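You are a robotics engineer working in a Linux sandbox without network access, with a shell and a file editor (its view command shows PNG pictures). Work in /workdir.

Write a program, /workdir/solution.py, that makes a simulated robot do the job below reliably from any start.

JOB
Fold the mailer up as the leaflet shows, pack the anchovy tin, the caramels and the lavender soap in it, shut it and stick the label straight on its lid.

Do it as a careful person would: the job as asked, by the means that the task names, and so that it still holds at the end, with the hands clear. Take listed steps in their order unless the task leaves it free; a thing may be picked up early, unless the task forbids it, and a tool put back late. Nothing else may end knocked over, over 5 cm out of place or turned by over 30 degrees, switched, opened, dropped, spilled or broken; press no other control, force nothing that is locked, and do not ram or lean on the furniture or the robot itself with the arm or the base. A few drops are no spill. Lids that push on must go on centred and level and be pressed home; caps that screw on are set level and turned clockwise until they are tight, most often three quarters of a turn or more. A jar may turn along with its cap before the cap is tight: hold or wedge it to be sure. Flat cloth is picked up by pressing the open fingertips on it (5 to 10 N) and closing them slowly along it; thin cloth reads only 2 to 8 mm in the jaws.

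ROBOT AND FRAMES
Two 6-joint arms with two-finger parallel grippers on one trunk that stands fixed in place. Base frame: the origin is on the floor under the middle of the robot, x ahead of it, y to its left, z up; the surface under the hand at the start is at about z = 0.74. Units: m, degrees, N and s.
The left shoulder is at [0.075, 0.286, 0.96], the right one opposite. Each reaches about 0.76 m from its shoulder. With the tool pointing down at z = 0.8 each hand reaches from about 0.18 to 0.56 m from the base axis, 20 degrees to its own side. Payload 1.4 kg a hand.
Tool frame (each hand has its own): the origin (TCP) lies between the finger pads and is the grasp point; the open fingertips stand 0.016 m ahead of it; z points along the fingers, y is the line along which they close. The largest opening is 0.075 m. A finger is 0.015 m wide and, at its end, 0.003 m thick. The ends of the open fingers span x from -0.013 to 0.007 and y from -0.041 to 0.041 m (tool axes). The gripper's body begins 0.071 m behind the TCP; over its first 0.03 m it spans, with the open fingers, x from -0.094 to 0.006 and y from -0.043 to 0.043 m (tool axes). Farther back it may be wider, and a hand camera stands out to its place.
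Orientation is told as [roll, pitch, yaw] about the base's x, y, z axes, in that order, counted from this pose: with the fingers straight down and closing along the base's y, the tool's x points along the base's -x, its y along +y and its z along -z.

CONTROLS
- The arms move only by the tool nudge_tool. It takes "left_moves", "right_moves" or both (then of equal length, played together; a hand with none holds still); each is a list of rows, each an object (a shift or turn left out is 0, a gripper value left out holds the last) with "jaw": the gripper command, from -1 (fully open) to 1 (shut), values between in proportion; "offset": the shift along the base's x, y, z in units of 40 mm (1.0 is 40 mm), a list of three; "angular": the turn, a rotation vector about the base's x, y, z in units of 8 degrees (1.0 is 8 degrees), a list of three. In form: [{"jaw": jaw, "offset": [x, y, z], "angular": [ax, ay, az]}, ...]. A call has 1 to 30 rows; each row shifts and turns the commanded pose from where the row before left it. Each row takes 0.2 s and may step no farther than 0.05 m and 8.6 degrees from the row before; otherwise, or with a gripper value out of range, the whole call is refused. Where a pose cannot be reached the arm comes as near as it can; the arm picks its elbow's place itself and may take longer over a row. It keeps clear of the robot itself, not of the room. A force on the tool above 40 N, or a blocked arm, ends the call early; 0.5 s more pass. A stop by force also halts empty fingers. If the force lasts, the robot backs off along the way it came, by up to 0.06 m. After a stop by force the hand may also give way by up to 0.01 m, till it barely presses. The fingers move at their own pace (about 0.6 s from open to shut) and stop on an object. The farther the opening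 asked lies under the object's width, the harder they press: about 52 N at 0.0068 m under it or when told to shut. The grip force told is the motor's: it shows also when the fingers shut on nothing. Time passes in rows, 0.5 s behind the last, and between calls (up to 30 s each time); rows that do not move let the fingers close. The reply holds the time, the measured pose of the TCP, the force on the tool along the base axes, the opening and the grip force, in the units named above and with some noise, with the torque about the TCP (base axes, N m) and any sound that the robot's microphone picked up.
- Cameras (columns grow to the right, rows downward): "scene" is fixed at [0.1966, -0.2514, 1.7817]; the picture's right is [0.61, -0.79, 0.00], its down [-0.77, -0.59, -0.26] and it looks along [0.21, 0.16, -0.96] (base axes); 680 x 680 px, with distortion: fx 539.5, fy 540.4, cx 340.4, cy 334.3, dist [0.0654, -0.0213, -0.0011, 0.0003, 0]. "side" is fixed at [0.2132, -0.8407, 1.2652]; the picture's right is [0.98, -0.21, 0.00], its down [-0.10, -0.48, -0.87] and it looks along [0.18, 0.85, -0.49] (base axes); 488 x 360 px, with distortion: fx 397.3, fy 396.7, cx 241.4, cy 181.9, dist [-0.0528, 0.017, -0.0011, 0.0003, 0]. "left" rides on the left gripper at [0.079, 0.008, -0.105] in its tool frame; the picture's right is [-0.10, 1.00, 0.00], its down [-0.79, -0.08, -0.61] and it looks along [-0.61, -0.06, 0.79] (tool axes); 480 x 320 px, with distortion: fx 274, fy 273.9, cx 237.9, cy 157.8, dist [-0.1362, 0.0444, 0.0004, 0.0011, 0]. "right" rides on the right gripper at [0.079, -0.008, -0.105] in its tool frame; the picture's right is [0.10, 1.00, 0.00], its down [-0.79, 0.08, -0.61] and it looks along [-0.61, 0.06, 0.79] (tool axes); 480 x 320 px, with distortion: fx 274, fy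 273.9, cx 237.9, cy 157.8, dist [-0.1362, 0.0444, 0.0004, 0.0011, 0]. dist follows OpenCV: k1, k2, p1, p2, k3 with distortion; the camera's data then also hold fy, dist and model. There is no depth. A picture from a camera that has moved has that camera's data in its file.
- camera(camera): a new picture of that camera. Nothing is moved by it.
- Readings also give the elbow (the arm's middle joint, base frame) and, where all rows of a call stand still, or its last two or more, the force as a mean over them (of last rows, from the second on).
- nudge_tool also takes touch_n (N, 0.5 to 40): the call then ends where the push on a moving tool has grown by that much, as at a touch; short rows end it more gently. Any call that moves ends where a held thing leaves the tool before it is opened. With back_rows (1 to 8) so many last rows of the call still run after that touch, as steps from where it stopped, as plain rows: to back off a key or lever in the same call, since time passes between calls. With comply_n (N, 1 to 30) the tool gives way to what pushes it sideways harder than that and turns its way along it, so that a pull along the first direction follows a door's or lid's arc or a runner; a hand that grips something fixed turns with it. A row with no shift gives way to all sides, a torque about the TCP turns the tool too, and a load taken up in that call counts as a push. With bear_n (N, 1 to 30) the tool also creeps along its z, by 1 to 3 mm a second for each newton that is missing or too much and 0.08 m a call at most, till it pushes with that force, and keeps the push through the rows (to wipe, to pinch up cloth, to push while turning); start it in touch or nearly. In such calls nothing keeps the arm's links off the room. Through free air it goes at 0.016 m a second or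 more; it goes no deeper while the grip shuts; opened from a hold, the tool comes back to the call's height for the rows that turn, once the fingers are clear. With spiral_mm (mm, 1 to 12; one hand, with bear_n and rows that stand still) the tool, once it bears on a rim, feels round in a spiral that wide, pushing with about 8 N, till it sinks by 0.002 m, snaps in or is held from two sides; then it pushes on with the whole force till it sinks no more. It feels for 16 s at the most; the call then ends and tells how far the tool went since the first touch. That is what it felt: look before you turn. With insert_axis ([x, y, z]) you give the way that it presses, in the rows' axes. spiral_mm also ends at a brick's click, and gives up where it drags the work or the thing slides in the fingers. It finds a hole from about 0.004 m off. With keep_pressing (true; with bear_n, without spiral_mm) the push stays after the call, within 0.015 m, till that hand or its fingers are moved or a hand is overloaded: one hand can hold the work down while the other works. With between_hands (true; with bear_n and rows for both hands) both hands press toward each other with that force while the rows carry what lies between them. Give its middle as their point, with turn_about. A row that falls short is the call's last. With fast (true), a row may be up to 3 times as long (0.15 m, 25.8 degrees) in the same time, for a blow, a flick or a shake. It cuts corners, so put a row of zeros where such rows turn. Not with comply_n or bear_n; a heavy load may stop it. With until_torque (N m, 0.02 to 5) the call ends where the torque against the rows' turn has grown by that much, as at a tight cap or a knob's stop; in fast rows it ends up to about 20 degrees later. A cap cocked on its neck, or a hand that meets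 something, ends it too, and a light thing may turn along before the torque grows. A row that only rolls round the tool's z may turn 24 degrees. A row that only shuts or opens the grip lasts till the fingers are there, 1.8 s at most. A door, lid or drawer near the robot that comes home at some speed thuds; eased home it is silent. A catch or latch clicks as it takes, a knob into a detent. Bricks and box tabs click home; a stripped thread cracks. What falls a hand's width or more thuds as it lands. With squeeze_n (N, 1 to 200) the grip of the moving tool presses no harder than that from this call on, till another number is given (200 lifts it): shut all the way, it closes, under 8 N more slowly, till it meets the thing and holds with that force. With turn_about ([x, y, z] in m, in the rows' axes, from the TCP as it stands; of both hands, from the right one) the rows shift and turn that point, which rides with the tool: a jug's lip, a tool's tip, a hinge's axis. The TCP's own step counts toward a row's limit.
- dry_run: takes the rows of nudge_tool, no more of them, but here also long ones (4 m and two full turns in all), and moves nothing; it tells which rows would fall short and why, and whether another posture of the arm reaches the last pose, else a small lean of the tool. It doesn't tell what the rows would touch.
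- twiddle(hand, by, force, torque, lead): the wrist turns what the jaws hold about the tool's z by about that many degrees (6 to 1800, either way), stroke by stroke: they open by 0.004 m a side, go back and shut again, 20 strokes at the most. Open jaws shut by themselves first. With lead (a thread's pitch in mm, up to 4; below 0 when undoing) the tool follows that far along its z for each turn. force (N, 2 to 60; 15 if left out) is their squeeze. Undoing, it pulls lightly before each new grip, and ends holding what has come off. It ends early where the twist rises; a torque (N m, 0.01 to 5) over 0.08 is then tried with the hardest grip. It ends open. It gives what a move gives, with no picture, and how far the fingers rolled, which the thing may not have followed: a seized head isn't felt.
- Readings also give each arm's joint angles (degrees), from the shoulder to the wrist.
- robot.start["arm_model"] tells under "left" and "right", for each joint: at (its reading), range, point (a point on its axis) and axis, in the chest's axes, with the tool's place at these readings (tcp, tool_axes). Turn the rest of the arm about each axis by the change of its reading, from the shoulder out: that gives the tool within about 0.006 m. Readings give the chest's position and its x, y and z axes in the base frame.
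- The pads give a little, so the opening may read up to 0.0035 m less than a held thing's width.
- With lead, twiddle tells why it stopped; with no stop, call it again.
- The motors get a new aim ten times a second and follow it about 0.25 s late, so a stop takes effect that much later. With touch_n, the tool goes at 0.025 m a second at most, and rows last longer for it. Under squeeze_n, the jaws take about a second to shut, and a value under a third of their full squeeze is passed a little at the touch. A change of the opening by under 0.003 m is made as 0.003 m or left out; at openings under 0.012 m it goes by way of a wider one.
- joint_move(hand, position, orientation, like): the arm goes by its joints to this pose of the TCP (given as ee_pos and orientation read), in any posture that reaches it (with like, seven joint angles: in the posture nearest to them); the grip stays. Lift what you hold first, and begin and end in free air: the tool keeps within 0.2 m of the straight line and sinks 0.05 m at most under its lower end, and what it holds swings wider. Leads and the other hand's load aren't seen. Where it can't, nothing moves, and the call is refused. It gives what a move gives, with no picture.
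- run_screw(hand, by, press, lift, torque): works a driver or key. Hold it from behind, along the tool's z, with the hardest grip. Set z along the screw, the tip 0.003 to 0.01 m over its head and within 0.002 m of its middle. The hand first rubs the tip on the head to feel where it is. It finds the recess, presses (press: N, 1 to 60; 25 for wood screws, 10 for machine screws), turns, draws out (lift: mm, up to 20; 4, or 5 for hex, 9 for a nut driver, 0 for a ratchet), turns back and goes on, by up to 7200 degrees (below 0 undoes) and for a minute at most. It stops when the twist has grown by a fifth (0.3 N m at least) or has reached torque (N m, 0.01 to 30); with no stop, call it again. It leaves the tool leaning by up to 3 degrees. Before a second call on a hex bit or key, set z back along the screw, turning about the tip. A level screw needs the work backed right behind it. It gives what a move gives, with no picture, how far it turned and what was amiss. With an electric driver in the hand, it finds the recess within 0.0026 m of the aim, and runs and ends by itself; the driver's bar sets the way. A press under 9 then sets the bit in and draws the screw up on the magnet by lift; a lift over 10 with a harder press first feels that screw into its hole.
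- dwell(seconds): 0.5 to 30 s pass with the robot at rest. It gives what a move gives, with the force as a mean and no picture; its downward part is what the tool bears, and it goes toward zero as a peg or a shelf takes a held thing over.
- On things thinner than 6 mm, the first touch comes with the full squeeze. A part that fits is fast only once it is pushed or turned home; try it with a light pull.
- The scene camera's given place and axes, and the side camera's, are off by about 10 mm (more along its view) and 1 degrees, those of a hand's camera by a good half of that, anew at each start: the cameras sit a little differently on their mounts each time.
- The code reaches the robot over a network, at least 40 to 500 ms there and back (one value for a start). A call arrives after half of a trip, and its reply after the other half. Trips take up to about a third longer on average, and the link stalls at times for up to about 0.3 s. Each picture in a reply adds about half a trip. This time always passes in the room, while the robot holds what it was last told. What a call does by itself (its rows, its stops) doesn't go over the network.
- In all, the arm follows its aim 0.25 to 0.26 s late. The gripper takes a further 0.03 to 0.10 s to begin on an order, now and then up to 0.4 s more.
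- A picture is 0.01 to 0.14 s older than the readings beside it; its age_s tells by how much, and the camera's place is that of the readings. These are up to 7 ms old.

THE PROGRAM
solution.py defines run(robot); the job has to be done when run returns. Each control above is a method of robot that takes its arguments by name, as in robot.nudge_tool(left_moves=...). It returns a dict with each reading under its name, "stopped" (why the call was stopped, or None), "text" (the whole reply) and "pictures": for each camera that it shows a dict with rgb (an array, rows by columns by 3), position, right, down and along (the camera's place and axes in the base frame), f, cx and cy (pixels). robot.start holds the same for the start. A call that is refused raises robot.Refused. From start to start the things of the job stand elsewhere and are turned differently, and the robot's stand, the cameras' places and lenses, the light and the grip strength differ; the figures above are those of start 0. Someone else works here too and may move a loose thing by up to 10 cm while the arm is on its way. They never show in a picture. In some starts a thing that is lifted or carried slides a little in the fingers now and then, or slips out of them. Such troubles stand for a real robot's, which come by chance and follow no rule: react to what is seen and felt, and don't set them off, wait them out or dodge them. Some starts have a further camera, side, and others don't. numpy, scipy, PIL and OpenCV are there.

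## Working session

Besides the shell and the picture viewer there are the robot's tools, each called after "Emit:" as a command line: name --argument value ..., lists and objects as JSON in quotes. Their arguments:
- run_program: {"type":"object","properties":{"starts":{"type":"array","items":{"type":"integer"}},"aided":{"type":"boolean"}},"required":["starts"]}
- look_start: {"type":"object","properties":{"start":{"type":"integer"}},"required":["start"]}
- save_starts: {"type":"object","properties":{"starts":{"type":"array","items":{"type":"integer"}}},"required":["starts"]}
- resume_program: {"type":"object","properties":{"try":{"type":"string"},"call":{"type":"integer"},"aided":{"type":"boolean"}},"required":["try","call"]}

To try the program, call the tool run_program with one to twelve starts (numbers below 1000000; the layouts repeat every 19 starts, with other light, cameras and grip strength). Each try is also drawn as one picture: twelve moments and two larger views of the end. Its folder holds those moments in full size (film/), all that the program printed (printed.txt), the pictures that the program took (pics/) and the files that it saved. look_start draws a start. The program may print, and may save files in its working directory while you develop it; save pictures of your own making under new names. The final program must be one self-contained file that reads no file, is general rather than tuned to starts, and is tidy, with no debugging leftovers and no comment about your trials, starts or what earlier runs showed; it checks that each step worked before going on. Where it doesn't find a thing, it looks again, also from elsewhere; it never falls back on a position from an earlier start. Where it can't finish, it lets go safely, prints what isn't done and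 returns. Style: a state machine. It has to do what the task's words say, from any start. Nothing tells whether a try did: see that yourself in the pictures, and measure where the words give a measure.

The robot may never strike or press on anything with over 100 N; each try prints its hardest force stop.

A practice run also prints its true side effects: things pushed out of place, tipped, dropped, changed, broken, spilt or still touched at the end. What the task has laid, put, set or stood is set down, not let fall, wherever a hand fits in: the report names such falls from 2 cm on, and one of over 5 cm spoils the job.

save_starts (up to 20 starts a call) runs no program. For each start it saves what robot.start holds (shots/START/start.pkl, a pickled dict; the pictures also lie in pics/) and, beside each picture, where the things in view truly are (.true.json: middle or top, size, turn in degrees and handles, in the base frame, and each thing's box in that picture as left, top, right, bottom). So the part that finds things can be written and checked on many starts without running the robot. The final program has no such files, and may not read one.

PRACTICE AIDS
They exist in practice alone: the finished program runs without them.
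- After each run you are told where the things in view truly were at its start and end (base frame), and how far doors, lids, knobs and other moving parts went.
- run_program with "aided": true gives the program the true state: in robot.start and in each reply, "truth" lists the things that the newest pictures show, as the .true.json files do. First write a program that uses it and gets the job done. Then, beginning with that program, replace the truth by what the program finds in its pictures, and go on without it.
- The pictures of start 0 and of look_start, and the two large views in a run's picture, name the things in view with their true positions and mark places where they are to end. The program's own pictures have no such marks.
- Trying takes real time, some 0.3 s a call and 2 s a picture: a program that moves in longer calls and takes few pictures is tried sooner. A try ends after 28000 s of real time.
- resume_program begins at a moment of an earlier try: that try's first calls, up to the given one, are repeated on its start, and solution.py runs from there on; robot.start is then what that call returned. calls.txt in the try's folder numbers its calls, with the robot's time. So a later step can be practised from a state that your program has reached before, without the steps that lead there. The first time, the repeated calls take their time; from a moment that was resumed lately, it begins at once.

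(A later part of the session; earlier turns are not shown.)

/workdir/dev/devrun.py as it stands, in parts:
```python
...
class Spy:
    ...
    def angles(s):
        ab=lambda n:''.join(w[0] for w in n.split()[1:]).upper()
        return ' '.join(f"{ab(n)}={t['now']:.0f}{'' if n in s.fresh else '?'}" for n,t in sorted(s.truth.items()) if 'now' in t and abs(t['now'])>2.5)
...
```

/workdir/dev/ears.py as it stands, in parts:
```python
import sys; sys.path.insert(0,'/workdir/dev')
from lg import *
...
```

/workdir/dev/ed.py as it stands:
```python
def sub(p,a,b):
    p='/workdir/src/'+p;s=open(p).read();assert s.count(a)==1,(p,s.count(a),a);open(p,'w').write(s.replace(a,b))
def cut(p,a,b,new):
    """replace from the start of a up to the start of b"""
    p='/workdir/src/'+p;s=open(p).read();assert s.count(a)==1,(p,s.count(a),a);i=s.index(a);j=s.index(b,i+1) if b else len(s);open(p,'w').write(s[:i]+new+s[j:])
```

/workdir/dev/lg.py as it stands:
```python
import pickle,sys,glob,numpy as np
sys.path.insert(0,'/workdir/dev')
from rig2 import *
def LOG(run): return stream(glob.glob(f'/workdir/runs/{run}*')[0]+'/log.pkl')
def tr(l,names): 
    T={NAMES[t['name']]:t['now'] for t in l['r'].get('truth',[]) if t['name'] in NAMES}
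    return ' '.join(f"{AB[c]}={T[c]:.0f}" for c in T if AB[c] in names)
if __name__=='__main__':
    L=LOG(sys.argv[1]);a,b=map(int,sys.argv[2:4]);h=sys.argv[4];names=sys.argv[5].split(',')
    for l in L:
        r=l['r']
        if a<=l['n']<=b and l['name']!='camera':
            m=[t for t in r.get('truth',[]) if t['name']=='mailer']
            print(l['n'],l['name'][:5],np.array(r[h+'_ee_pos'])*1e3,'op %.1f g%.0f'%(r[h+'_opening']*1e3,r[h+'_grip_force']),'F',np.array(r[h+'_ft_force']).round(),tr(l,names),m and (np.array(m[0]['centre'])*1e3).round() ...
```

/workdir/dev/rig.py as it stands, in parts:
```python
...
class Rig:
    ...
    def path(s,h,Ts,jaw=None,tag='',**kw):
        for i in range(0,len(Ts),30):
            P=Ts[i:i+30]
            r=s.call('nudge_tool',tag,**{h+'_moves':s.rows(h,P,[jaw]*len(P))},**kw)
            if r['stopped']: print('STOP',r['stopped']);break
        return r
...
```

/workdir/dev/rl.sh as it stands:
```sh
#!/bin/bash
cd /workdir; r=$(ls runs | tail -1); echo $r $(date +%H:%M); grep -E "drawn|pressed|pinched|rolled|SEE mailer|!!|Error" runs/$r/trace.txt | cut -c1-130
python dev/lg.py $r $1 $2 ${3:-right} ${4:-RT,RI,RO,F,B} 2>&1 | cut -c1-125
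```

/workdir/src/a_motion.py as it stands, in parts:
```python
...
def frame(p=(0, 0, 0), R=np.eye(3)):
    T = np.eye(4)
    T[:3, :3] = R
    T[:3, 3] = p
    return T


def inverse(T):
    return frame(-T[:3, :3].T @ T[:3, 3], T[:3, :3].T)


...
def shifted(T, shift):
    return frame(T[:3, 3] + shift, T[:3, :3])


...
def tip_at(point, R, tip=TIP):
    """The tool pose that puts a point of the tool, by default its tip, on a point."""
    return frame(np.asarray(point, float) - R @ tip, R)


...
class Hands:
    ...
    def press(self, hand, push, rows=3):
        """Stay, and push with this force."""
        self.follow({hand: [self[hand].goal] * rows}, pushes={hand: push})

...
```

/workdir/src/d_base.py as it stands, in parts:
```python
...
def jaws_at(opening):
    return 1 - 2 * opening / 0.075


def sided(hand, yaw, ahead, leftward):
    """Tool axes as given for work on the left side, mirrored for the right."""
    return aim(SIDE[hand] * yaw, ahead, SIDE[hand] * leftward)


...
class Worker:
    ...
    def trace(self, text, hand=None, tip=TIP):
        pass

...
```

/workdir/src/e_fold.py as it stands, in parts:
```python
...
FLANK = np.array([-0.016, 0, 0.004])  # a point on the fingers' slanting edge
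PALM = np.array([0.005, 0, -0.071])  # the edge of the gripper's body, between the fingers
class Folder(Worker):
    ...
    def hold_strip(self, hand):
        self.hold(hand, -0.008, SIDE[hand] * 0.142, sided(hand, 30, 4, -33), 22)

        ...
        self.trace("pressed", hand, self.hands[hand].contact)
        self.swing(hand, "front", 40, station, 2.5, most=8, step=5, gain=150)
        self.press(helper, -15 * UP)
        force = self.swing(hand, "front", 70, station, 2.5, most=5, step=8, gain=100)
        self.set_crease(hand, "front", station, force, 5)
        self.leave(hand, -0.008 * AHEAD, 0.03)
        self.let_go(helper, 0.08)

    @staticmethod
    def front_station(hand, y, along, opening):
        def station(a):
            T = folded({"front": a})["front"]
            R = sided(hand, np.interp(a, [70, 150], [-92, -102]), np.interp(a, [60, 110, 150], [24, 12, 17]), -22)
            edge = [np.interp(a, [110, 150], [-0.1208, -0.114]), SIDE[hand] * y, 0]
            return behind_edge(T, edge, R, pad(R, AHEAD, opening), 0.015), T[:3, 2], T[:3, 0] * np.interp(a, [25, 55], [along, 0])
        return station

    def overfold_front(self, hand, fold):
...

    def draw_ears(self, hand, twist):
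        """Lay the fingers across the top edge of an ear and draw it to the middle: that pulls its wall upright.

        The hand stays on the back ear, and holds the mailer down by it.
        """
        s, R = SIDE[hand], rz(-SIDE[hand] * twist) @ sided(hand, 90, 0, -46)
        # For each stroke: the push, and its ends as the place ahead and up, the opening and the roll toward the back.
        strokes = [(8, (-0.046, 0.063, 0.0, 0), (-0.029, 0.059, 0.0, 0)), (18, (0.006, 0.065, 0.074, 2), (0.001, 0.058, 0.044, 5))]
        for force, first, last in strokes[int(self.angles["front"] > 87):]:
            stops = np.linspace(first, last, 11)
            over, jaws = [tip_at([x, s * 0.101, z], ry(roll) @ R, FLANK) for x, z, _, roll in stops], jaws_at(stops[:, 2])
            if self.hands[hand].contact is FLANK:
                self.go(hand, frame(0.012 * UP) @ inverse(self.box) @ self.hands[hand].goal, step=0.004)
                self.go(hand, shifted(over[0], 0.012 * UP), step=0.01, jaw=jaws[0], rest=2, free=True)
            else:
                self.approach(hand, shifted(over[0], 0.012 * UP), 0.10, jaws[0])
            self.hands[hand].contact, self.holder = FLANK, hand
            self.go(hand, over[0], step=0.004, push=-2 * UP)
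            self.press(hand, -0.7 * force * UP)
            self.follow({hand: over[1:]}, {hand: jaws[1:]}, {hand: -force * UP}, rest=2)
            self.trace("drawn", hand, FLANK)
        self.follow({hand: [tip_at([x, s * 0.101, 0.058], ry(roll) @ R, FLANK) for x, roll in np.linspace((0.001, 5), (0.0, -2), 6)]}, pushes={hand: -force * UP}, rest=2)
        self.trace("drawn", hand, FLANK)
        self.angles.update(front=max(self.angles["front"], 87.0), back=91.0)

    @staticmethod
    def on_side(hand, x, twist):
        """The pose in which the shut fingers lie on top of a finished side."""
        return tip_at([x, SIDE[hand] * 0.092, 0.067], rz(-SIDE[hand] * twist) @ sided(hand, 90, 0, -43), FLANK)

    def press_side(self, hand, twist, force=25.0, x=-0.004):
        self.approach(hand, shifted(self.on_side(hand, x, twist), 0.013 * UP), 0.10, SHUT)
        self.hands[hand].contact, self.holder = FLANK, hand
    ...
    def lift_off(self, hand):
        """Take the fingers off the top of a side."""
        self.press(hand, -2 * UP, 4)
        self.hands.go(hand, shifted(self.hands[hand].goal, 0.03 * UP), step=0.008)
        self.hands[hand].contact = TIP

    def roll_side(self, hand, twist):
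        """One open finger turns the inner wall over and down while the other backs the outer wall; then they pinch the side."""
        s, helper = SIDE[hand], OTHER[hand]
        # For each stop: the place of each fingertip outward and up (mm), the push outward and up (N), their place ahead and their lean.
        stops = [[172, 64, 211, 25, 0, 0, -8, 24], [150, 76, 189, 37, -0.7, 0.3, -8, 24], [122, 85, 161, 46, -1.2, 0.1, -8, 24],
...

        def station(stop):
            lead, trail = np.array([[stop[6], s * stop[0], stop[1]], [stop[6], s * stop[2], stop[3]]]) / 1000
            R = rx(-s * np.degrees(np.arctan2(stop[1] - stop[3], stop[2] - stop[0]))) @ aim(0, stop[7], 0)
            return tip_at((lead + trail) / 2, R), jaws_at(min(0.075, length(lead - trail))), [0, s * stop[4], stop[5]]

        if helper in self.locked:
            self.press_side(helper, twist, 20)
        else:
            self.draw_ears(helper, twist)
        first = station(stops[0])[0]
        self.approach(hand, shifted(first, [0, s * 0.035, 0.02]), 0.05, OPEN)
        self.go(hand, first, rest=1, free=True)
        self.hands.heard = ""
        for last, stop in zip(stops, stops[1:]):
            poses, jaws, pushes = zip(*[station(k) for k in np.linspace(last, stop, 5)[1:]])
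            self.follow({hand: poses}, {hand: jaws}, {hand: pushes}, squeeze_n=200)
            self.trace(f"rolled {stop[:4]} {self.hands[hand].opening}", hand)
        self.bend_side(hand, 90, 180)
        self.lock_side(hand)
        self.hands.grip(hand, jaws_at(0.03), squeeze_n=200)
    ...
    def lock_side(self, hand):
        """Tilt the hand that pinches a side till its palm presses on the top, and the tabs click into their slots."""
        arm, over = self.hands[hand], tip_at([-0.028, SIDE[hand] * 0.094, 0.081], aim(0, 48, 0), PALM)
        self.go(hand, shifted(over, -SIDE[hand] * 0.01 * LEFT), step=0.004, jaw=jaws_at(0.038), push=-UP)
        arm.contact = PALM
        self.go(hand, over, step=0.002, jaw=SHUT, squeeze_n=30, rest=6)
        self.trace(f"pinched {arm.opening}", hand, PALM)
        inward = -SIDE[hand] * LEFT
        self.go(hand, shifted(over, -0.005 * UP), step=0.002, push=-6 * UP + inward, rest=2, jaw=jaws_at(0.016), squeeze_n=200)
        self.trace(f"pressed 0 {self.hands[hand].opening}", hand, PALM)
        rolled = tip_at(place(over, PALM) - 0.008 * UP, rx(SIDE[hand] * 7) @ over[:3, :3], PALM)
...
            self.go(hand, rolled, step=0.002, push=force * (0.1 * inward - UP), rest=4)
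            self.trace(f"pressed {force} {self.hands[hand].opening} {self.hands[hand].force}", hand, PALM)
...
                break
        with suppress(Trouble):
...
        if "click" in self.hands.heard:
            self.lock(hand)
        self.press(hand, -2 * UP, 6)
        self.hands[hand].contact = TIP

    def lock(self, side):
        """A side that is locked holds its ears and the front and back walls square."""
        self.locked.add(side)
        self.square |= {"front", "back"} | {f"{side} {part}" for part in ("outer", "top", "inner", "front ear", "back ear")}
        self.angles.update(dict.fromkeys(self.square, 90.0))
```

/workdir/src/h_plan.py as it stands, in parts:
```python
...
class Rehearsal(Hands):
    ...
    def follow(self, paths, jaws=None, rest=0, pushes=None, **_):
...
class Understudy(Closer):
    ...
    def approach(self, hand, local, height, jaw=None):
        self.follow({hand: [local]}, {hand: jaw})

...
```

```bash
cd /workdir; dev/rl.sh 580 594 | grep -vE "rolled|SEE|drawn"; python dev/tipd.py 088_start5 581 589 right | cut -c1-100
```

```text
088_start5 13:56
  [579] pinched 0.0096 r [-31.4 -95.6  78.1] miss [3.4 1.6 2.9] felt [-1.4 -1.   3.5]
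  [580] pressed 0 0.016 r [-30.7 -94.6  76.9] miss [ 2.7  0.6 -0.9] felt [-0.5  0.1 -4.4]
  [581] pressed 10 0.0164 [-6.  -5.4 13.8] r [-30.4 -92.9  74.6] miss [ 2.4 -1.1 -1.6] felt [  2.6   1.  -13.8]
  [582] pressed 20 0.0166 [-6.3 -5.4 24.4] r [-31.3 -92.8  73.6] miss [ 3.3 -1.2 -0.6] felt [  3.7   2.1 -25.3]
  [583] pressed 29 0.0168 [-5.1 -4.9 29.9] r [-33.3 -94.3  69.3] miss [5.3 0.3 3.7] felt [  3.9   3.2 -33.9]
  [584] pressed 33 0.017 [-4.2 -5.6 33.7] r [-34.3 -95.2  68.5] miss [6.3 1.2 4.5] felt [  4.1   3.7 -37.9]
  [585] pressed 36 0.0164 [-2.3 -4.  32.5] r [-35.7 -95.8  66.5] miss [7.7 1.8 6.5] felt [  3.8   3.8 -40.2]
580 nudge [ 418.7 -104.6  765.1] op 16.0 g1 F [-2.  1. 11.] RO=90 RI=123 RT=49 B=91 [393.  -7. 741.] 
581 nudge [ 418.4 -107.9  764.8] op 16.4 g3 F [-6. -5. 14.] RO=90 RI=116 RT=64 [393.  -7. 741.] 
582 nudge [ 417.3 -108.1  763.7] op 16.6 g4 F [-6. -5. 24.] RO=90 RI=113 RT=67 [393.  -7. 741.] 
583 nudge [ 414.6 -110.2  758.9] op 16.8 g6 F [-5. -5. 30.] RO=90 RI=111 RT=69 [393.  -7. 741.] 
584 nudge [ 413.3 -111.2  757.9] op 17.0 g5 F [-4. -6. 34.] RO=90 RI=110 RT=71 [393.  -7. 741.] 
585 nudge [ 411.7 -112.   755.7] op 16.4 g2 F [-2. -4. 32.] RO=90 RI=97 RT=84 [393.  -7. 741.] ['heard: click, click']
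586 nudge [ 419.9 -108.3  762.4] op 16.0 g2 F [-4. -1.  4.] RO=90 RI=86 RT=94 [393.  -7. 741.] 
587 nudge [ 420.2 -107.9  762.7] op 30.0 g0 F [-2.  1.  3.] RO=90 RI=86 RT=93 [393.  -7. 741.] 
588 nudge [ 379.5 -160.1  810.2] op 40.0 g0 F [ 1.  2. -5.] RT=93 RO=90 RI=86 [393.  -8. 741.] 
589 nudge [ 379.5 -160.2  810.9] op 40.0 g0 F [ 1.  1. -3.] RT=93 RO=90 RI=86 [393.  -8. 741.] 
590 nudge [ 379.6 -160.2  811. ] op 40.0 g0 F [ 2.  2. -3.] RT=93 RO=90 RI=86 [391.  -7. 741.] 
591 nudge [ 379.6 -160.3  811.1] op 40.0 g0 F [ 1.  2. -4.] RT=93 RO=90 RI=86 [391.  -7. 741.] 
592 joint [ 379.7 -160.3  811.2] op 40.0 g0 F [ 2.  2. -4.] RT=93 RO=90 RI=86 [391.  -7. 741.] 
593 nudge [ 380.1 -160.6  811.6] op 40.0 g0 F [ 0.  1. -4.] RT=93 RO=90 RI=86 F=89 B=91 [391.  -7. 741.] 
594 nudge [ 384.5 -160.1  848.3] op 40.0 g0 F [-1.  1. -4.] RT=93 RO=90 RI=86 F=89 B=91 [391.  -7. 741.] 
581 lead [31. 96. 10.] trail [ 30. 112.  12.] d 57.6 n -4.4 roll -11 O T I 90 64 116 F [-6. -5. 14.]
582 lead [30. 96.  9.] trail [ 29. 113.  11.] d 58.5 n -4.5 roll -12 O T I 90 67 113 F [-6. -5. 24.]
583 lead [27. 98.  4.] trail [ 26. 115.   6.] d 63.3 n -6.6 roll -12 O T I 90 69 111 F [-5. -5. 30.]
584 lead [25. 99.  2.] trail [ 25. 116.   6.] d 64.2 n -7.4 roll -12 O T I 90 71 110 F [-4. -6. 34.]
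585 lead [ 24. 100.   0.] trail [ 23. 117.   3.] d 64.9 n -8.5 roll -12 O T I 90 84 97 F [-2. -4. 32
586 lead [33. 97.  7.] trail [ 32. 113.  10.] d 56.6 n -5.3 roll -13 O T I 90 94 86 F [-4. -1.  4.] 
587 lead [33. 90.  7.] trail [ 32. 119.  11.] d 57.6 n 1.0 roll -13 O T I 90 93 86 F [-2.  1.  3.] g
588 lead [-14. 126.  73.] trail [-18. 154.  44.] d -9.4 n -34.1 roll 43 O T I 90 93 86 F [ 1.  2. -5
589 lead [-14. 126.  74.] trail [-17. 154.  45.] d -10.1 n -34.2 roll 43 O T I 90 93 86 F [ 1.  1. -
```

```bash
cd /workdir; python - <<'E'
import sys; sys.path.insert(0,'/workdir/dev')
from ed import *
cut('e_fold.py','''                 [92, 85, 131, 46, -2.2''','''
        def station(stop):''','''                 [92, 85, 131, 46, -2.2, -1.2, -8, 24], [85, 76, 118, 44, -3, -6, -8, 24], [81, 66, 108, 42, -4, -10, -8, 24],
                 [77, 55, 103, 38, -3, -10, -8, 26], [74, 43, 103, 34, -1, -6, -6, 28], [75, 31, 103, 30, 0, -3, 4, 34]]
''')
cut('e_fold.py','''        for force in (10, 20, 29, 33''','''        if "click" in self.hands.heard:
            self.lock(hand)''','''        for force in (10, 20, 28, 33):
            self.go(hand, rolled, step=0.002, push=force * (0.1 * inward - UP), rest=4)
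            self.trace(f"pressed {force} {self.hands[hand].opening} {self.hands[hand].force}", hand, PALM)
            if "click" in self.hands.heard and force > 25:
                break
        with suppress(Trouble):
            self.press(hand, 50 * (0.1 * inward - UP), 2)
        self.trace(f"pressed firm {self.hands[hand].opening} {self.hands[hand].force}", hand, PALM)
''')
E
```

```text
(no output)
```

Emit:
resume_program --try "077_start5" --call 549 --aided true

```text
start 5: the program ran to its end; ended at 983 s after 51 calls; force stops 1, the hardest at 44 N; side effects: none; picture: runs/089_start5/film.png
truly, at the start (base frame, m): mailer middle [0.387, -0.059, 0.741], turned -102.0 degrees; anchovy tin middle [0.393, 0.273, 0.749], turned -74.0 degrees; mailer inside top [0.391, -0.06, 0.743], turned -102.0 degrees; caramels middle [0.613, 0.199, 0.749], turned 107.0 degrees; lavender soap middle [0.326, -0.37, 0.749], turned 77.0 degrees; label middle [0.448, -0.416, 0.815], turned -95.0 degrees; mailer left front ear middle [0.326, 0.078, 0.741], turned to -0.0 degrees (shut 90.0, open 0.0); mailer front wall middle [0.299, -0.04, 0.741], turned to 0.0 degrees (shut 90.0, open 0.0); mailer left outer wall middle [0.415, 0.068, 0.741], turned to -0.0 degrees (shut 90.0, open 0.0); mailer right front ear middle [0.274, -0.159, 0.741], turned to -0.0 degrees (shut 90.0, open 0.0); mailer left wall top middle [0.422, 0.102, 0.741], turned to 0.0 degrees (shut 90.0, open 0.0); mailer right outer wall middle [0.359, -0.186, 0.741], turned to -0.0 degrees (shut 90.0, open 0.0); mailer right wall top middle [0.352, -0.22, 0.741], turned to 0.0 degrees (shut 90.0, open 0.0); mailer left inner wall middle [0.429, 0.135, 0.741], turned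 to 0.0 degrees (shut 90.0, open 0.0); mailer right inner wall middle [0.345, -0.254, 0.741], turned to 0.0 degrees (shut 90.0, open 0.0); mailer right back ear middle [0.448, -0.197, 0.741], turned to 0.0 degrees (shut 90.0, open 0.0)
truly, at the end (base frame, m): mailer middle [0.378, -0.029, 0.741], turned -95.0 degrees; anchovy tin middle [0.344, 0.448, 0.749], turned -74.0 degrees; mailer inside top [0.382, -0.029, 0.743], turned -95.0 degrees; caramels middle [0.613, 0.199, 0.749], turned 107.0 degrees; lavender soap middle [0.326, -0.37, 0.749], turned 77.0 degrees; label middle [0.448, -0.416, 0.815], turned -95.0 degrees; mailer right wall top middle [0.366, -0.165, 0.795], turned to 38.6 degrees (shut 90.0, open 0.0); mailer right inner wall middle [0.368, -0.135, 0.804], turned to 78.5 degrees (shut 90.0, open 0.0); mailer right lid wing middle [0.44, -0.145, 0.862], turned to -1.5 degrees (shut 90.0, open 0.0); mailer right outer wall middle [0.367, -0.146, 0.766], turned to 51.9 degrees (shut 90.0, open 0.0); mailer right front ear middle [0.334, -0.123, 0.773], turned to 84.1 degrees (shut 90.0, open 0.0); mailer left inner wall middle [0.396, 0.17, 0.742], turned to 0.2 degrees (shut 90.0, open 0.0); mailer right back ear middle [0.405, -0.13, 0.774], turned to 83.0 degrees (shut 90.0, open 0.0); mailer left wall top middle [0.392, 0.136, 0.742], turned to 0.4 degrees (shut 90.0, open 0.0); mailer left front ear middle [0.351, 0.077, 0.773], turned to 71.2 degrees (shut 90.0, open 0.0); mailer left lid wing middle [0.46, 0.075, 0.862], turned to -1.4 degrees (shut 90.0, open 0.0)
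truly, parts that move: mailer left front ear turns from 90 (shut) to 0 (open) degrees: -0 at the start, -0 to 91 on the way, 71.2 at the end; mailer front wall turns from 90 (shut) to 0 (open) degrees: 0 at the start, 0 to 92.3 on the way, 86.5 at the end; mailer left outer wall turns from 90 (shut) to 0 (open) degrees: -0 at the start, -0 to 0.4 on the way, 0.4 at the end; mailer right front ear turns from 90 (shut) to 0 (open) degrees: -0 at the start, -0 to 90 on the way, 84.1 at the end; mailer left wall top turns from 90 (shut) to 0 (open) degrees: 0 at the start, 0 to 0.4 on the way, 0.4 at the end; mailer right outer wall turns from 90 (shut) to 0 (open) degrees: -0 at the start, -0 to 90.6 on the way, 51.9 at the end; mailer right wall top turns from 90 (shut) to 0 (open) degrees: 0 at the start, 0 to 70.6 on the way, 38.6 at the end; mailer left inner wall turns from 90 (shut) to 0 (open) degrees: 0 at the start, 0 to 0.2 on the way, 0.2 at the end
```

```bash
cd /workdir; dev/rl.sh 572 592 | grep -vE "SEE|drawn"; r=$(ls runs | tail -1); grep -h -A3 -i "stopped" runs/$r/calls.txt | head -5 | cut -c1-300
```

```text
089_start5 14:03
  [570] rolled [150, 76, 189, 37] 0.0548 r [  -8.  -167.4   58.1] miss [-0.  -2.1 -1.6] felt [-0.8 -0.5  0.7]
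  [571] rolled [122, 85, 161, 46] 0.0548 r [  -7.8 -140.3   67.3] miss [-0.2 -1.2 -1.8] felt [-0.1  1.  -0.3]
  [572] rolled [92, 85, 131, 46] 0.0548 r [  -8.3 -111.1   67. ] miss [ 0.3 -0.4 -1.5] felt [ 0.1  2.9 -2.8]
  [573] rolled [85, 76, 118, 44] 0.0452 r [ -8.2 -99.9  61. ] miss [ 0.2 -1.6 -1. ] felt [-0.2  2.6 -6.5]
  [574] rolled [81, 66, 108, 42] 0.036 r [-10.3 -91.9  48.9] miss [ 2.3 -2.6  5.1] felt [-1.4  0.5 -5.9]
  [575] rolled [77, 55, 103, 38] 0.0306 r [-18.3 -89.8  35.7] miss [10.3 -0.2 10.8] felt [-1.5 -1.3 -2. ]
  [576] rolled [74, 43, 103, 34] 0.0304 r [-19.4 -86.8  30.3] miss [13.4 -1.7  8.2] felt [ 0.6 -0.8 -2.7]
  [577] rolled [75, 31, 103, 30] 0.0278 r [-11.4 -86.9  23.2] miss [15.4 -2.1  7.3] felt [ 1.8 -1.2 -1.2]
  [579] pinched 0.0114 r [-32.3 -94.8  78.2] miss [4.3 0.8 2.8] felt [-0.2 -0.8  2. ]
  [580] pressed 0 0.0162 r [-31.  -93.9  77. ] miss [ 3.  -0.1 -1. ] felt [ 0.2  0.2 -5.3]
  [581] pressed 10 0.0164 [-6.9 -4.3 14.3] r [-30.7 -92.1  75. ] miss [ 2.7 -1.9 -2. ] felt [  3.9   1.1 -15.5]
  [582] pressed 20 0.0164 [-4.9 -4.5 24. ] r [-31.6 -91.9  73.4] miss [ 3.6 -2.1 -0.4] felt [  4.9   2.2 -27.2]
  [583] pressed 28 0.0166 [-2.4 -5.3 27.8] r [-33.5 -93.2  69.3] miss [ 5.5 -0.8  3.7] felt [  5.1   3.1 -35.2]
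  [584] pressed 33 0.0168 [-3.5 -4.9 32.6] r [-34.4 -94.2  68.4] miss [6.4 0.2 4.6] felt [  5.2   3.8 -40.1]
  !! stopped in row 2 (right hand): the force on the tool passed its limit at 44 N (the readings are from after the stop); the com
  [585] pressed firm 0.0166 [-2.2 -0.1  5.8] r [-31.4 -90.9  73.7] miss [0. 0. 0.] felt [0. 0. 0.]
572 nudge [ 378.7 -127.4  810.2] op 54.8 g0 F [-1. -5.  4.] RT=6 RI=39 RO=87 [389.  -6. 741.] 
573 nudge [ 379.2 -116.2  804.3] op 45.2 g1 F [-6. -5.  8.] RT=16 RO=90 RI=60 [389.  -6. 741.] 
574 nudge [ 376.6 -108.   792.8] op 36.0 g2 F [-2. -2.  6.] RT=24 RO=90 RI=101 [389.  -6. 741.] 
575 nudge [ 368.2 -104.9  781.7] op 30.6 g1 F [ 2. -0. -1.] RO=90 RI=124 RT=22 [389.  -6. 741.] 
576 nudge [ 366.2 -100.2  778.1] op 30.4 g1 F [-5. -3.  3.] RI=129 RO=90 RT=20 F=88 [389.  -6. 741.] 
577 nudge [373.2 -98.1 772.2] op 27.8 g1 F [-6. -2.  3.] RI=136 RO=90 RT=20 F=88 [389.  -6. 741.] 
578 nudge [410.2 -92.8 766. ] op 37.8 g1 F [-1.  1.  5.] RI=133 RO=90 RT=16 B=92 [391.  -6. 741.] 
579 nudge [ 417.1 -105.5  766.8] op 11.4 g26 F [ 1.  2. -4.] RO=91 RI=127 RT=48 [393.  -7. 742.] 
580 nudge [ 418.5 -104.1  765.3] op 16.2 g2 F [-2.  1. 11.] RO=90 RI=125 RT=46 B=91 [393.  -7. 741.] 
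581 nudge [ 418.  -107.4  765.2] op 16.4 g3 F [-7. -4. 14.] RO=90 RI=121 RT=58 [393.  -7. 741.] 
582 nudge [ 417.  -107.5  763.6] op 16.4 g4 F [-5. -4. 24.] RO=90 RI=113 RT=67 [393.  -7. 741.] 
583 nudge [ 414.6 -109.5  759.1] op 16.6 g5 F [-2. -5. 28.] RO=90 RI=110 RT=69 [393.  -7. 741.] 
584 nudge [ 413.4 -110.7  758.1] op 16.8 g5 F [-4. -5. 33.] RO=90 RI=109 RT=71 [393.  -7. 741.] 
585 nudge [ 418.  -107.5  764.5] op 16.6 g4 F [-2. -0.  6.] RO=90 RI=109 RT=71 [393.  -7. 741.] ['stopped in row 2 (right han
586 nudge [ 418.5 -107.3  765.2] op 16.4 g3 F [-0.  1.  5.] RO=90 RI=111 RT=69 [393.  -7. 741.] 
587 nudge [ 418.9 -106.3  765.6] op 30.4 g1 F [1. 1. 5.] RO=89 RI=109 RT=60 [393. -11. 741.] 
588 nudge [ 373.2 -164.8  801.9] op 39.6 g0 F [ 2.  2. -4.] RT=39 RI=79 RO=52 [377. -32. 741.] 
589 nudge [ 371.1 -165.   802.7] op 39.6 g0 F [ 1.  1. -4.] RT=39 RI=79 RO=52 [377. -32. 741.] 
590 nudge [ 371.2 -165.1  802.8] op 39.6 g0 F [ 0.  2. -3.] RT=39 RI=79 RO=52 [377. -32. 741.] 
591 nudge [ 371.3 -165.2  802.9] op 39.6 g0 F [ 2.  2. -4.] RT=39 RI=79 RO=52 [377. -32. 741.] 
592 joint [ 371.4 -165.2  803. ] op 39.6 g0 F [ 2.  2. -4.] RT=39 RI=79 RO=52 [377. -32. 741.] 
```

```bash
cd /workdir; python - <<'E'
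import sys; sys.path.insert(0,'/workdir/dev')
from ed import *
cut('e_fold.py','''    def draw_ears(self, hand, twist):''','''    @staticmethod
    def on_side''','''    def draw_ears(self, hand, twist):
        """Lay the fingers across the top edges of the ears and draw them to the middle: that pulls their walls upright.

        Walls that lean out put their ears in the way of the sides, and walls that lean in rub on them, so the last
        stroke eases them back from their stops. The hand stays, and holds the mailer down by the ears.
        """
        s, R = SIDE[hand], rz(-SIDE[hand] * twist) @ sided(hand, 90, 0, -46)
        # For each stroke: the push, and its stops as the place ahead and up, the opening and the roll toward the back.
        strokes = [(8, [(-0.046, 0.063, 0.0, 0), (-0.029, 0.059, 0.0, 0)]),
                   (18, [(0.006, 0.065, 0.074, 2), (0.001, 0.058, 0.046, 5), (0.001, 0.057, 0.046, -1), (0.001, 0.056, 0.036, -1),
                         (0.001, 0.056, 0.043, 0)])]

        def over(x, z, _, roll):
            return tip_at([x, s * 0.101, z], ry(roll) @ R, FLANK)

        for force, stops in strokes[int(self.angles["front"] > 87):]:
            above, jaw = shifted(over(*stops[0]), 0.012 * UP), jaws_at(stops[0][2])
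            if self.hands[hand].contact is FLANK:
                self.go(hand, frame(0.012 * UP) @ inverse(self.box) @ self.hands[hand].goal, step=0.004)
                self.go(hand, above, step=0.01, jaw=jaw, rest=2, free=True)
            else:
                self.approach(hand, above, 0.10, jaw)
            self.hands[hand].contact, self.holder = FLANK, hand
            self.go(hand, over(*stops[0]), step=0.004, push=-2 * UP)
            self.press(hand, -0.7 * force * UP)
            for last, stop in zip(stops, stops[1:]):
                path = np.linspace(last, stop, 11 if last is stops[0] else 3)[1:]
                self.follow({hand: [over(*k) for k in path]}, {hand: jaws_at(path[:, 2])}, {hand: -force * UP}, rest=2)
                self.trace("drawn", hand, FLANK)
        self.angles.update(front=89.0, back=89.0)

''')
cut('e_fold.py','''        for force in (10, 20, 28, 33):''','''        if "click" in self.hands.heard:
            self.lock(hand)''','''        for force in (10, 16, 22, 28, 33, 36):
            self.go(hand, rolled, step=0.002, push=force * (0.1 * inward - UP), rest=4)
            self.trace(f"pressed {force} {self.hands[hand].opening} {self.hands[hand].force}", hand, PALM)
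            if "click" in self.hands.heard and force > 20:
                break
''')
E
```

```text
(no output)
```

Emit:
resume_program --try "077_start5" --call 549 --aided true

```text
start 5: the program ran to its end; ended at 986 s after 54 calls; force stops 0; side effects: none; picture: runs/090_start5/film.png
truly, at the start (base frame, m): mailer middle [0.387, -0.059, 0.741], turned -102.0 degrees; anchovy tin middle [0.393, 0.273, 0.749], turned -74.0 degrees; mailer inside top [0.391, -0.06, 0.743], turned -102.0 degrees; caramels middle [0.613, 0.199, 0.749], turned 107.0 degrees; lavender soap middle [0.326, -0.37, 0.749], turned 77.0 degrees; label middle [0.448, -0.416, 0.815], turned -95.0 degrees; mailer left front ear middle [0.326, 0.078, 0.741], turned to -0.0 degrees (shut 90.0, open 0.0); mailer front wall middle [0.299, -0.04, 0.741], turned to 0.0 degrees (shut 90.0, open 0.0); mailer left outer wall middle [0.415, 0.068, 0.741], turned to -0.0 degrees (shut 90.0, open 0.0); mailer right front ear middle [0.274, -0.159, 0.741], turned to -0.0 degrees (shut 90.0, open 0.0); mailer left wall top middle [0.422, 0.102, 0.741], turned to 0.0 degrees (shut 90.0, open 0.0); mailer right outer wall middle [0.359, -0.186, 0.741], turned to -0.0 degrees (shut 90.0, open 0.0); mailer right wall top middle [0.352, -0.22, 0.741], turned to 0.0 degrees (shut 90.0, open 0.0); mailer left inner wall middle [0.429, 0.135, 0.741], turned to 0.0 degrees (shut 90.0, open 0.0); mailer right inner wall middle [0.345, -0.254, 0.741], turned to 0.0 degrees (shut 90.0, open 0.0); mailer right back ear middle [0.448, -0.197, 0.741], turned to 0.0 degrees (shut 90.0, open 0.0)
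truly, at the end (base frame, m): mailer middle [0.395, -0.009, 0.741], turned -87.0 degrees; anchovy tin middle [0.344, 0.448, 0.749], turned -74.0 degrees; mailer inside top [0.399, -0.009, 0.743], turned -87.0 degrees; caramels middle [0.613, 0.199, 0.749], turned 107.0 degrees; lavender soap middle [0.326, -0.37, 0.749], turned 77.0 degrees; label middle [0.448, -0.416, 0.815], turned -95.0 degrees; mailer right wall top middle [0.402, -0.146, 0.795], turned to 38.0 degrees (shut 90.0, open 0.0); mailer left inner wall middle [0.386, 0.19, 0.742], turned to 0.2 degrees (shut 90.0, open 0.0); mailer right inner wall middle [0.4, -0.116, 0.804], turned to 78.6 degrees (shut 90.0, open 0.0); mailer left lid wing middle [0.461, 0.104, 0.862], turned to -0.8 degrees (shut 90.0, open 0.0); mailer left wall top middle [0.388, 0.156, 0.742], turned to 0.4 degrees (shut 90.0, open 0.0); mailer right front ear middle [0.364, -0.109, 0.774], turned to 83.3 degrees (shut 90.0, open 0.0); mailer right outer wall middle [0.401, -0.127, 0.766], turned to 51.8 degrees (shut 90.0, open 0.0); mailer left front ear middle [0.355, 0.087, 0.774], turned to 83.7 degrees (shut 90.0, open 0.0); mailer right lid wing middle [0.472, -0.116, 0.862], turned to -1.5 degrees (shut 90.0, open 0.0); mailer left outer wall middle [0.389, 0.121, 0.742], turned to 0.0 degrees (shut 90.0, open 0.0)
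truly, parts that move: mailer left front ear turns from 90 (shut) to 0 (open) degrees: -0 at the start, -0 to 90.1 on the way, 83.7 at the end; mailer front wall turns from 90 (shut) to 0 (open) degrees: 0 at the start, 0 to 92.3 on the way, 85.2 at the end; mailer left outer wall turns from 90 (shut) to 0 (open) degrees: -0 at the start, -0 to 0.4 on the way, 0 at the end; mailer right front ear turns from 90 (shut) to 0 (open) degrees: -0 at the start, -0 to 90 on the way, 83.3 at the end; mailer left wall top turns from 90 (shut) to 0 (open) degrees: 0 at the start, 0 to 0.4 on the way, 0.4 at the end; mailer right outer wall turns from 90 (shut) to 0 (open) degrees: -0 at the start, -0 to 90.5 on the way, 51.8 at the end; mailer right wall top turns from 90 (shut) to 0 (open) degrees: 0 at the start, 0 to 71.1 on the way, 38 at the end; mailer left inner wall turns from 90 (shut) to 0 (open) degrees: 0 at the start, 0 to 0.2 on the way, 0.2 at the end
```

```bash
cd /workdir; r=$(ls runs | tail -1); python dev/lg.py $r 561 566 left F,B | cut -c1-90; dev/rl.sh 573 590 | grep -vE "SEE|rolled|pinched|pressed"
```

```text
561 nudge [395.1  90.2 821.4] op 73.6 g0 F [-1.  0. 15.] B=75 F=87 [391.  -7. 742.] 
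562 nudge [389.5  90.2 814.3] op 45.6 g0 F [-7.  1. 20.] B=92 F=87 [389.  -6. 742.] 
563 nudge [387.8  88.8 813.7] op 45.4 g0 F [ 5.  2. 15.] B=92 F=88 [389.  -6. 741.] 
564 nudge [390.2  88.8 812. ] op 35.6 g0 F [ 0.  1. 18.] B=92 F=87 [388.  -6. 741.] 
565 nudge [388.8  88.9 812.7] op 42.8 g0 F [-6.  3. 20.] B=92 F=87 [389.  -6. 741.] 
566 joint [388.8  88.9 812.7] op 42.8 g0 F [-7.  1. 20.] B=92 F=87 [389.  -6. 741.] 
090_start5 14:08
  [557] drawn l [-37.6 100.6  58.4] miss [8.6 0.4 0.6] felt [ 1.9 -0.9 -9.3]
  [562] drawn l [ -1.  102.6  56.2] miss [ 2.  -1.6  1.8] felt [  0.9  -0.9 -17.9]
  [563] drawn l [ -0.8 102.4  55.2] miss [ 1.8 -1.4  1.8] felt [ -0.1  -0.6 -18.4]
  [564] drawn l [  2.1 102.4  53.9] miss [-1.1 -1.4  2.1] felt [ -1.1   0.  -17.8]
  [565] drawn l [ -0.1 102.5  54.5] miss [ 1.1 -1.5  1.5] felt [  0.7  -0.9 -18. ]
573 nudge [ 379.6 -156.4  812.3] op 55.4 g0 F [ 4. -3. -2.] RT=2 RI=29 RO=71 [389.  -6. 741.] 
574 nudge [ 379.1 -127.9  810.7] op 55.4 g0 F [-1. -5.  5.] RT=7 RI=40 RO=86 [389.  -6. 741.] 
575 nudge [ 379.7 -115.   805. ] op 45.6 g1 F [-4. -6.  7.] RT=14 RO=90 RI=60 [389.  -6. 741.] 
576 nudge [ 376.4 -107.1  792.8] op 36.2 g2 F [-2. -1.  6.] RT=18 RO=90 RI=104 [389.  -6. 741.] 
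577 nudge [ 370.2 -104.5  785.2] op 28.8 g2 F [ 0. -1.  1.] RT=16 RO=90 RI=127 [389.  -6. 741.] 
578 nudge [ 367.  -100.4  778.3] op 29.2 g1 F [-4. -2.  4.] RI=135 RO=90 RT=14 F=85 [389.  -6. 741.] 
579 nudge [370.6 -98.9 773.8] op 26.8 g3 F [-8. -4.  6.] RI=135 RO=90 RT=21 F=85 [389.  -6. 741.] 
580 nudge [409.1 -93.7 765.4] op 38.0 g1 F [-3. -0.  7.] RI=134 RO=90 RT=14 B=92 [393.  -8. 741.] 
581 nudge [ 416.1 -106.8  766.3] op 11.6 g23 F [ 1.  2. -2.] RO=90 RI=127 RT=49 [395.  -9. 741.] 
582 nudge [ 417.4 -105.7  764.7] op 16.0 g2 F [-5. -1. 13.] RO=90 RI=123 RT=48 [395.  -9. 741.] 
583 nudge [ 416.9 -108.6  764.8] op 16.4 g4 F [-6. -4. 15.] RO=90 RI=120 RT=59 [395.  -9. 741.] 
584 nudge [ 416.3 -108.7  763.6] op 16.4 g4 F [-6. -6. 21.] RO=90 RI=114 RT=66 [395.  -9. 741.] 
585 nudge [ 415.8 -109.2  763.1] op 16.6 g6 F [-7. -6. 25.] RO=90 RI=112 RT=68 [395.  -9. 741.] 
586 nudge [ 413.5 -111.2  759. ] op 16.6 g6 F [-3. -5. 28.] RO=90 RI=110 RT=70 [395.  -9. 741.] 
587 nudge [ 411.8 -112.7  757.7] op 16.8 g6 F [-4. -5. 33.] RO=90 RI=109 RT=71 [395.  -9. 741.] 
588 nudge [ 410.5 -114.   756.8] op 16.8 g6 F [-4. -5. 35.] RO=90 RI=109 RT=71 [395.  -9. 741.] 
589 nudge [ 418.6 -110.1  764.6] op 16.6 g5 F [-6. -2.  8.] RO=90 RI=110 RT=71 [395.  -9. 741.] 
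590 nudge [ 419.7 -108.5  765.2] op 29.6 g1 F [-3. -2.  4.] RO=90 RI=107 RT=64 [395.  -9. 741.] 
```

```bash
cd /workdir; python - <<'E'
import sys; sys.path.insert(0,'/workdir/dev')
from ed import *
sub('e_fold.py','''(0.001, 0.058, 0.046, 5), (0.001, 0.057, 0.046, -1), (0.001, 0.056, 0.036, -1),
                         (0.001, 0.056, 0.043, 0)])]''','''(0.001, 0.058, 0.046, 5), (0.001, 0.057, 0.046, -2)])]''')
sub('e_fold.py','''            self.draw_ears(helper, twist)
''','''            self.draw_ears(helper, twist)
            self.lift_off(helper)
            self.hold_strip(helper)
''')
E
```

```text
(no output)
```

Emit:
resume_program --try "077_start5" --call 549 --aided true

```text
start 5: the program ran to its end; ended at 997 s after 62 calls; force stops 0; side effects: none; picture: runs/091_start5/film.png
truly, at the start (base frame, m): mailer middle [0.387, -0.059, 0.741], turned -102.0 degrees; anchovy tin middle [0.393, 0.273, 0.749], turned -74.0 degrees; mailer inside top [0.391, -0.06, 0.743], turned -102.0 degrees; caramels middle [0.613, 0.199, 0.749], turned 107.0 degrees; lavender soap middle [0.326, -0.37, 0.749], turned 77.0 degrees; label middle [0.448, -0.416, 0.815], turned -95.0 degrees; mailer left front ear middle [0.326, 0.078, 0.741], turned to -0.0 degrees (shut 90.0, open 0.0); mailer front wall middle [0.299, -0.04, 0.741], turned to 0.0 degrees (shut 90.0, open 0.0); mailer left outer wall middle [0.415, 0.068, 0.741], turned to -0.0 degrees (shut 90.0, open 0.0); mailer right front ear middle [0.274, -0.159, 0.741], turned to -0.0 degrees (shut 90.0, open 0.0); mailer left wall top middle [0.422, 0.102, 0.741], turned to 0.0 degrees (shut 90.0, open 0.0); mailer right outer wall middle [0.359, -0.186, 0.741], turned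 to -0.0 degrees (shut 90.0, open 0.0); mailer right wall top middle [0.352, -0.22, 0.741], turned to 0.0 degrees (shut 90.0, open 0.0); mailer left inner wall middle [0.429, 0.135, 0.741], turned to 0.0 degrees (shut 90.0, open 0.0); mailer right inner wall middle [0.345, -0.254, 0.741], turned to 0.0 degrees (shut 90.0, open 0.0); mailer right back ear middle [0.448, -0.197, 0.741], turned to 0.0 degrees (shut 90.0, open 0.0)
truly, at the end (base frame, m): mailer middle [0.39, -0.006, 0.742], turned -90.0 degrees; anchovy tin middle [0.344, 0.448, 0.749], turned -74.0 degrees; mailer inside top [0.394, -0.006, 0.743], turned -90.0 degrees; caramels middle [0.613, 0.199, 0.749], turned 107.0 degrees; lavender soap middle [0.326, -0.37, 0.749], turned 77.0 degrees; label middle [0.448, -0.416, 0.815], turned -95.0 degrees; mailer right wall top middle [0.391, -0.142, 0.794], turned to 50.9 degrees (shut 90.0, open 0.0); mailer left inner wall middle [0.39, 0.194, 0.742], turned to 0.2 degrees (shut 90.0, open 0.0); mailer right inner wall middle [0.391, -0.111, 0.804], turned to 64.8 degrees (shut 90.0, open 0.0); mailer left wall top middle [0.39, 0.159, 0.742], turned to 0.5 degrees (shut 90.0, open 0.0); mailer left lid wing middle [0.462, 0.105, 0.862], turned to -0.2 degrees (shut 90.0, open 0.0); mailer right lid wing middle [0.462, -0.116, 0.862], turned to 0.0 degrees (shut 90.0, open 0.0); mailer right front ear middle [0.355, -0.104, 0.774], turned to 83.3 degrees (shut 90.0, open 0.0); mailer left front ear middle [0.354, 0.092, 0.774], turned to 83.0 degrees (shut 90.0, open 0.0); mailer right outer wall middle [0.391, -0.123, 0.766], turned to 51.8 degrees (shut 90.0, open 0.0); mailer left outer wall middle [0.39, 0.124, 0.741], turned to -0.0 degrees (shut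 90.0, open 0.0)
truly, parts that move: mailer left front ear turns from 90 (shut) to 0 (open) degrees: -0 at the start, -0 to 90.1 on the way, 83 at the end; mailer front wall turns from 90 (shut) to 0 (open) degrees: 0 at the start, 0 to 92.3 on the way, 84.7 at the end; mailer left outer wall turns from 90 (shut) to 0 (open) degrees: -0 at the start, -0 to 0.3 on the way, -0 at the end; mailer right front ear turns from 90 (shut) to 0 (open) degrees: -0 at the start, -0 to 96.2 on the way, 83.3 at the end; mailer left wall top turns from 90 (shut) to 0 (open) degrees: 0 at the start, 0 to 0.5 on the way, 0.5 at the end; mailer right outer wall turns from 90 (shut) to 0 (open) degrees: -0 at the start, -0 to 90.9 on the way, 51.8 at the end; mailer right wall top turns from 90 (shut) to 0 (open) degrees: 0 at the start, 0 to 91.6 on the way, 50.9 at the end; mailer left inner wall turns from 90 (shut) to 0 (open) degrees: 0 at the start, 0 to 0.2 on the way, 0.2 at the end
```

```bash
cd /workdir; r=$(ls runs | tail -1); python dev/lg.py $r 563 572 left F,B | cut -c1-90; dev/rl.sh 578 600 | grep -vE "SEE|rolled|pinched|pressed|drawn"
```

```text
563 nudge [388.5  88.9 813.8] op 45.6 g0 F [ 5.  2. 14.] B=91 F=89 [390.  -6. 741.] 
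564 nudge [389.2  87.8 817.5] op 46.0 g0 F [2. 1. 0.] B=91 F=89 [390.  -6. 741.] 
565 nudge [389.4  87.7 843.4] op 46.2 g0 F [ 0.  0. -4.] B=85 F=87 [389.  -6. 741.] 
566 nudge [388.7  88.  852.8] op 46.2 g0 F [-0.  1. -3.] B=85 F=87 [389.  -6. 741.] 
567 joint [388.2  88.  853.2] op 46.2 g0 F [-0.  1. -4.] B=85 F=87 [389.  -6. 741.] 
568 nudge [383.2 144.5 770.4] op 0.0 g40 F [1. 0. 2.] F=87 B=85 [389.  -6. 741.] 
572 nudge [384.  146.7 770.8] op 0.0 g40 F [ 4. -2. -3.] F=87 B=85 [389.  -6. 741.] 
091_start5 14:11
579 nudge [ 379.7 -205.7  790.9] op 75.0 g0 F [ 1. -2.  3.] RI=28 RT=1 RO=41 [389.  -6. 741.] 
580 nudge [ 378.2 -182.5  802.1] op 55.0 g0 F [ 5. -2. -4.] RI=28 RT=1 RO=52 [389.  -6. 741.] 
581 nudge [ 379.2 -154.7  810.5] op 55.0 g0 F [ 4. -2. -3.] RT=2 RI=28 RO=72 [389.  -6. 742.] 
582 nudge [ 376.8 -126.6  808.4] op 54.8 g0 F [-0. -4.  4.] RT=6 RO=90 RI=34 [389.  -6. 742.] 
583 nudge [ 377.  -116.4  802.3] op 45.2 g0 F [-5. -5.  6.] RT=29 RO=91 RI=52 [389.  -6. 741.] 
584 nudge [ 374.  -108.2  789.1] op 35.8 g1 F [-2. -1.  5.] RT=77 RO=90 RI=53 [389.  -6. 741.] 
585 nudge [ 368.2 -104.4  781.9] op 29.4 g1 F [ 0.  0. -0.] RO=90 RT=88 RI=58 [389.  -6. 741.] 
586 nudge [ 367.4 -100.1  778.3] op 29.2 g2 F [-4. -3.  4.] RO=90 RI=60 RT=91 [389.  -6. 741.] 
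587 nudge [373.7 -98.4 771.3] op 26.4 g1 F [-6. -2.  2.] RI=68 RO=89 RT=92 [389.  -6. 741.] 
588 nudge [414.9 -92.4 767. ] op 37.8 g0 F [-0. -0.  3.] RI=61 RO=89 RT=90 [389.  -6. 741.] 
589 nudge [ 418.2 -106.   767.5] op 8.8 g26 F [ 1.  4. -2.] RO=90 RI=110 RT=70 [390.  -6. 742.] 
590 nudge [ 417.2 -106.6  763.2] op 15.8 g1 F [-3. -0. 12.] RO=90 RI=109 RT=70 [390.  -6. 741.] 
591 nudge [ 417.5 -105.7  764.1] op 16.4 g4 F [-6. -6. 14.] RO=90 RI=110 RT=69 [390.  -6. 741.] 
592 nudge [ 417.  -106.   763.7] op 16.6 g5 F [-5. -4. 19.] RO=90 RI=110 RT=69 [390.  -6. 741.] 
593 nudge [ 416.4 -106.3  763.1] op 16.8 g7 F [-6. -6. 27.] RO=90 RI=110 RT=69 [390.  -6. 741.] 
594 nudge [ 414.  -108.2  758.9] op 16.8 g7 F [-4. -6. 29.] RO=90 RI=110 RT=69 [390.  -6. 741.] 
595 nudge [ 413.1 -109.1  758.3] op 17.0 g7 F [-4. -7. 34.] RO=90 RI=110 RT=69 [391.  -6. 741.] 
596 nudge [ 412.2 -110.1  757.5] op 17.0 g7 F [-5. -7. 37.] RO=90 RI=110 RT=69 [391.  -6. 741.] 
597 nudge [ 419.4 -106.7  764.8] op 16.4 g3 F [-4. -2.  5.] RO=90 RI=110 RT=69 [391.  -6. 741.] 
598 nudge [ 419.8 -106.   764.9] op 30.2 g0 F [-3. -2.  4.] RO=89 RI=100 RT=71 [391.  -6. 741.] 
599 nudge [ 381.2 -158.9  809.5] op 40.2 g0 F [ 2.  2. -4.] RT=51 RI=65 RO=52 [390.  -6. 741.] 
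600 nudge [ 379.4 -158.6  809.6] op 40.2 g0 F [ 1.  2. -4.] RT=51 RI=65 RO=52 [390.  -6. 741.] 
```

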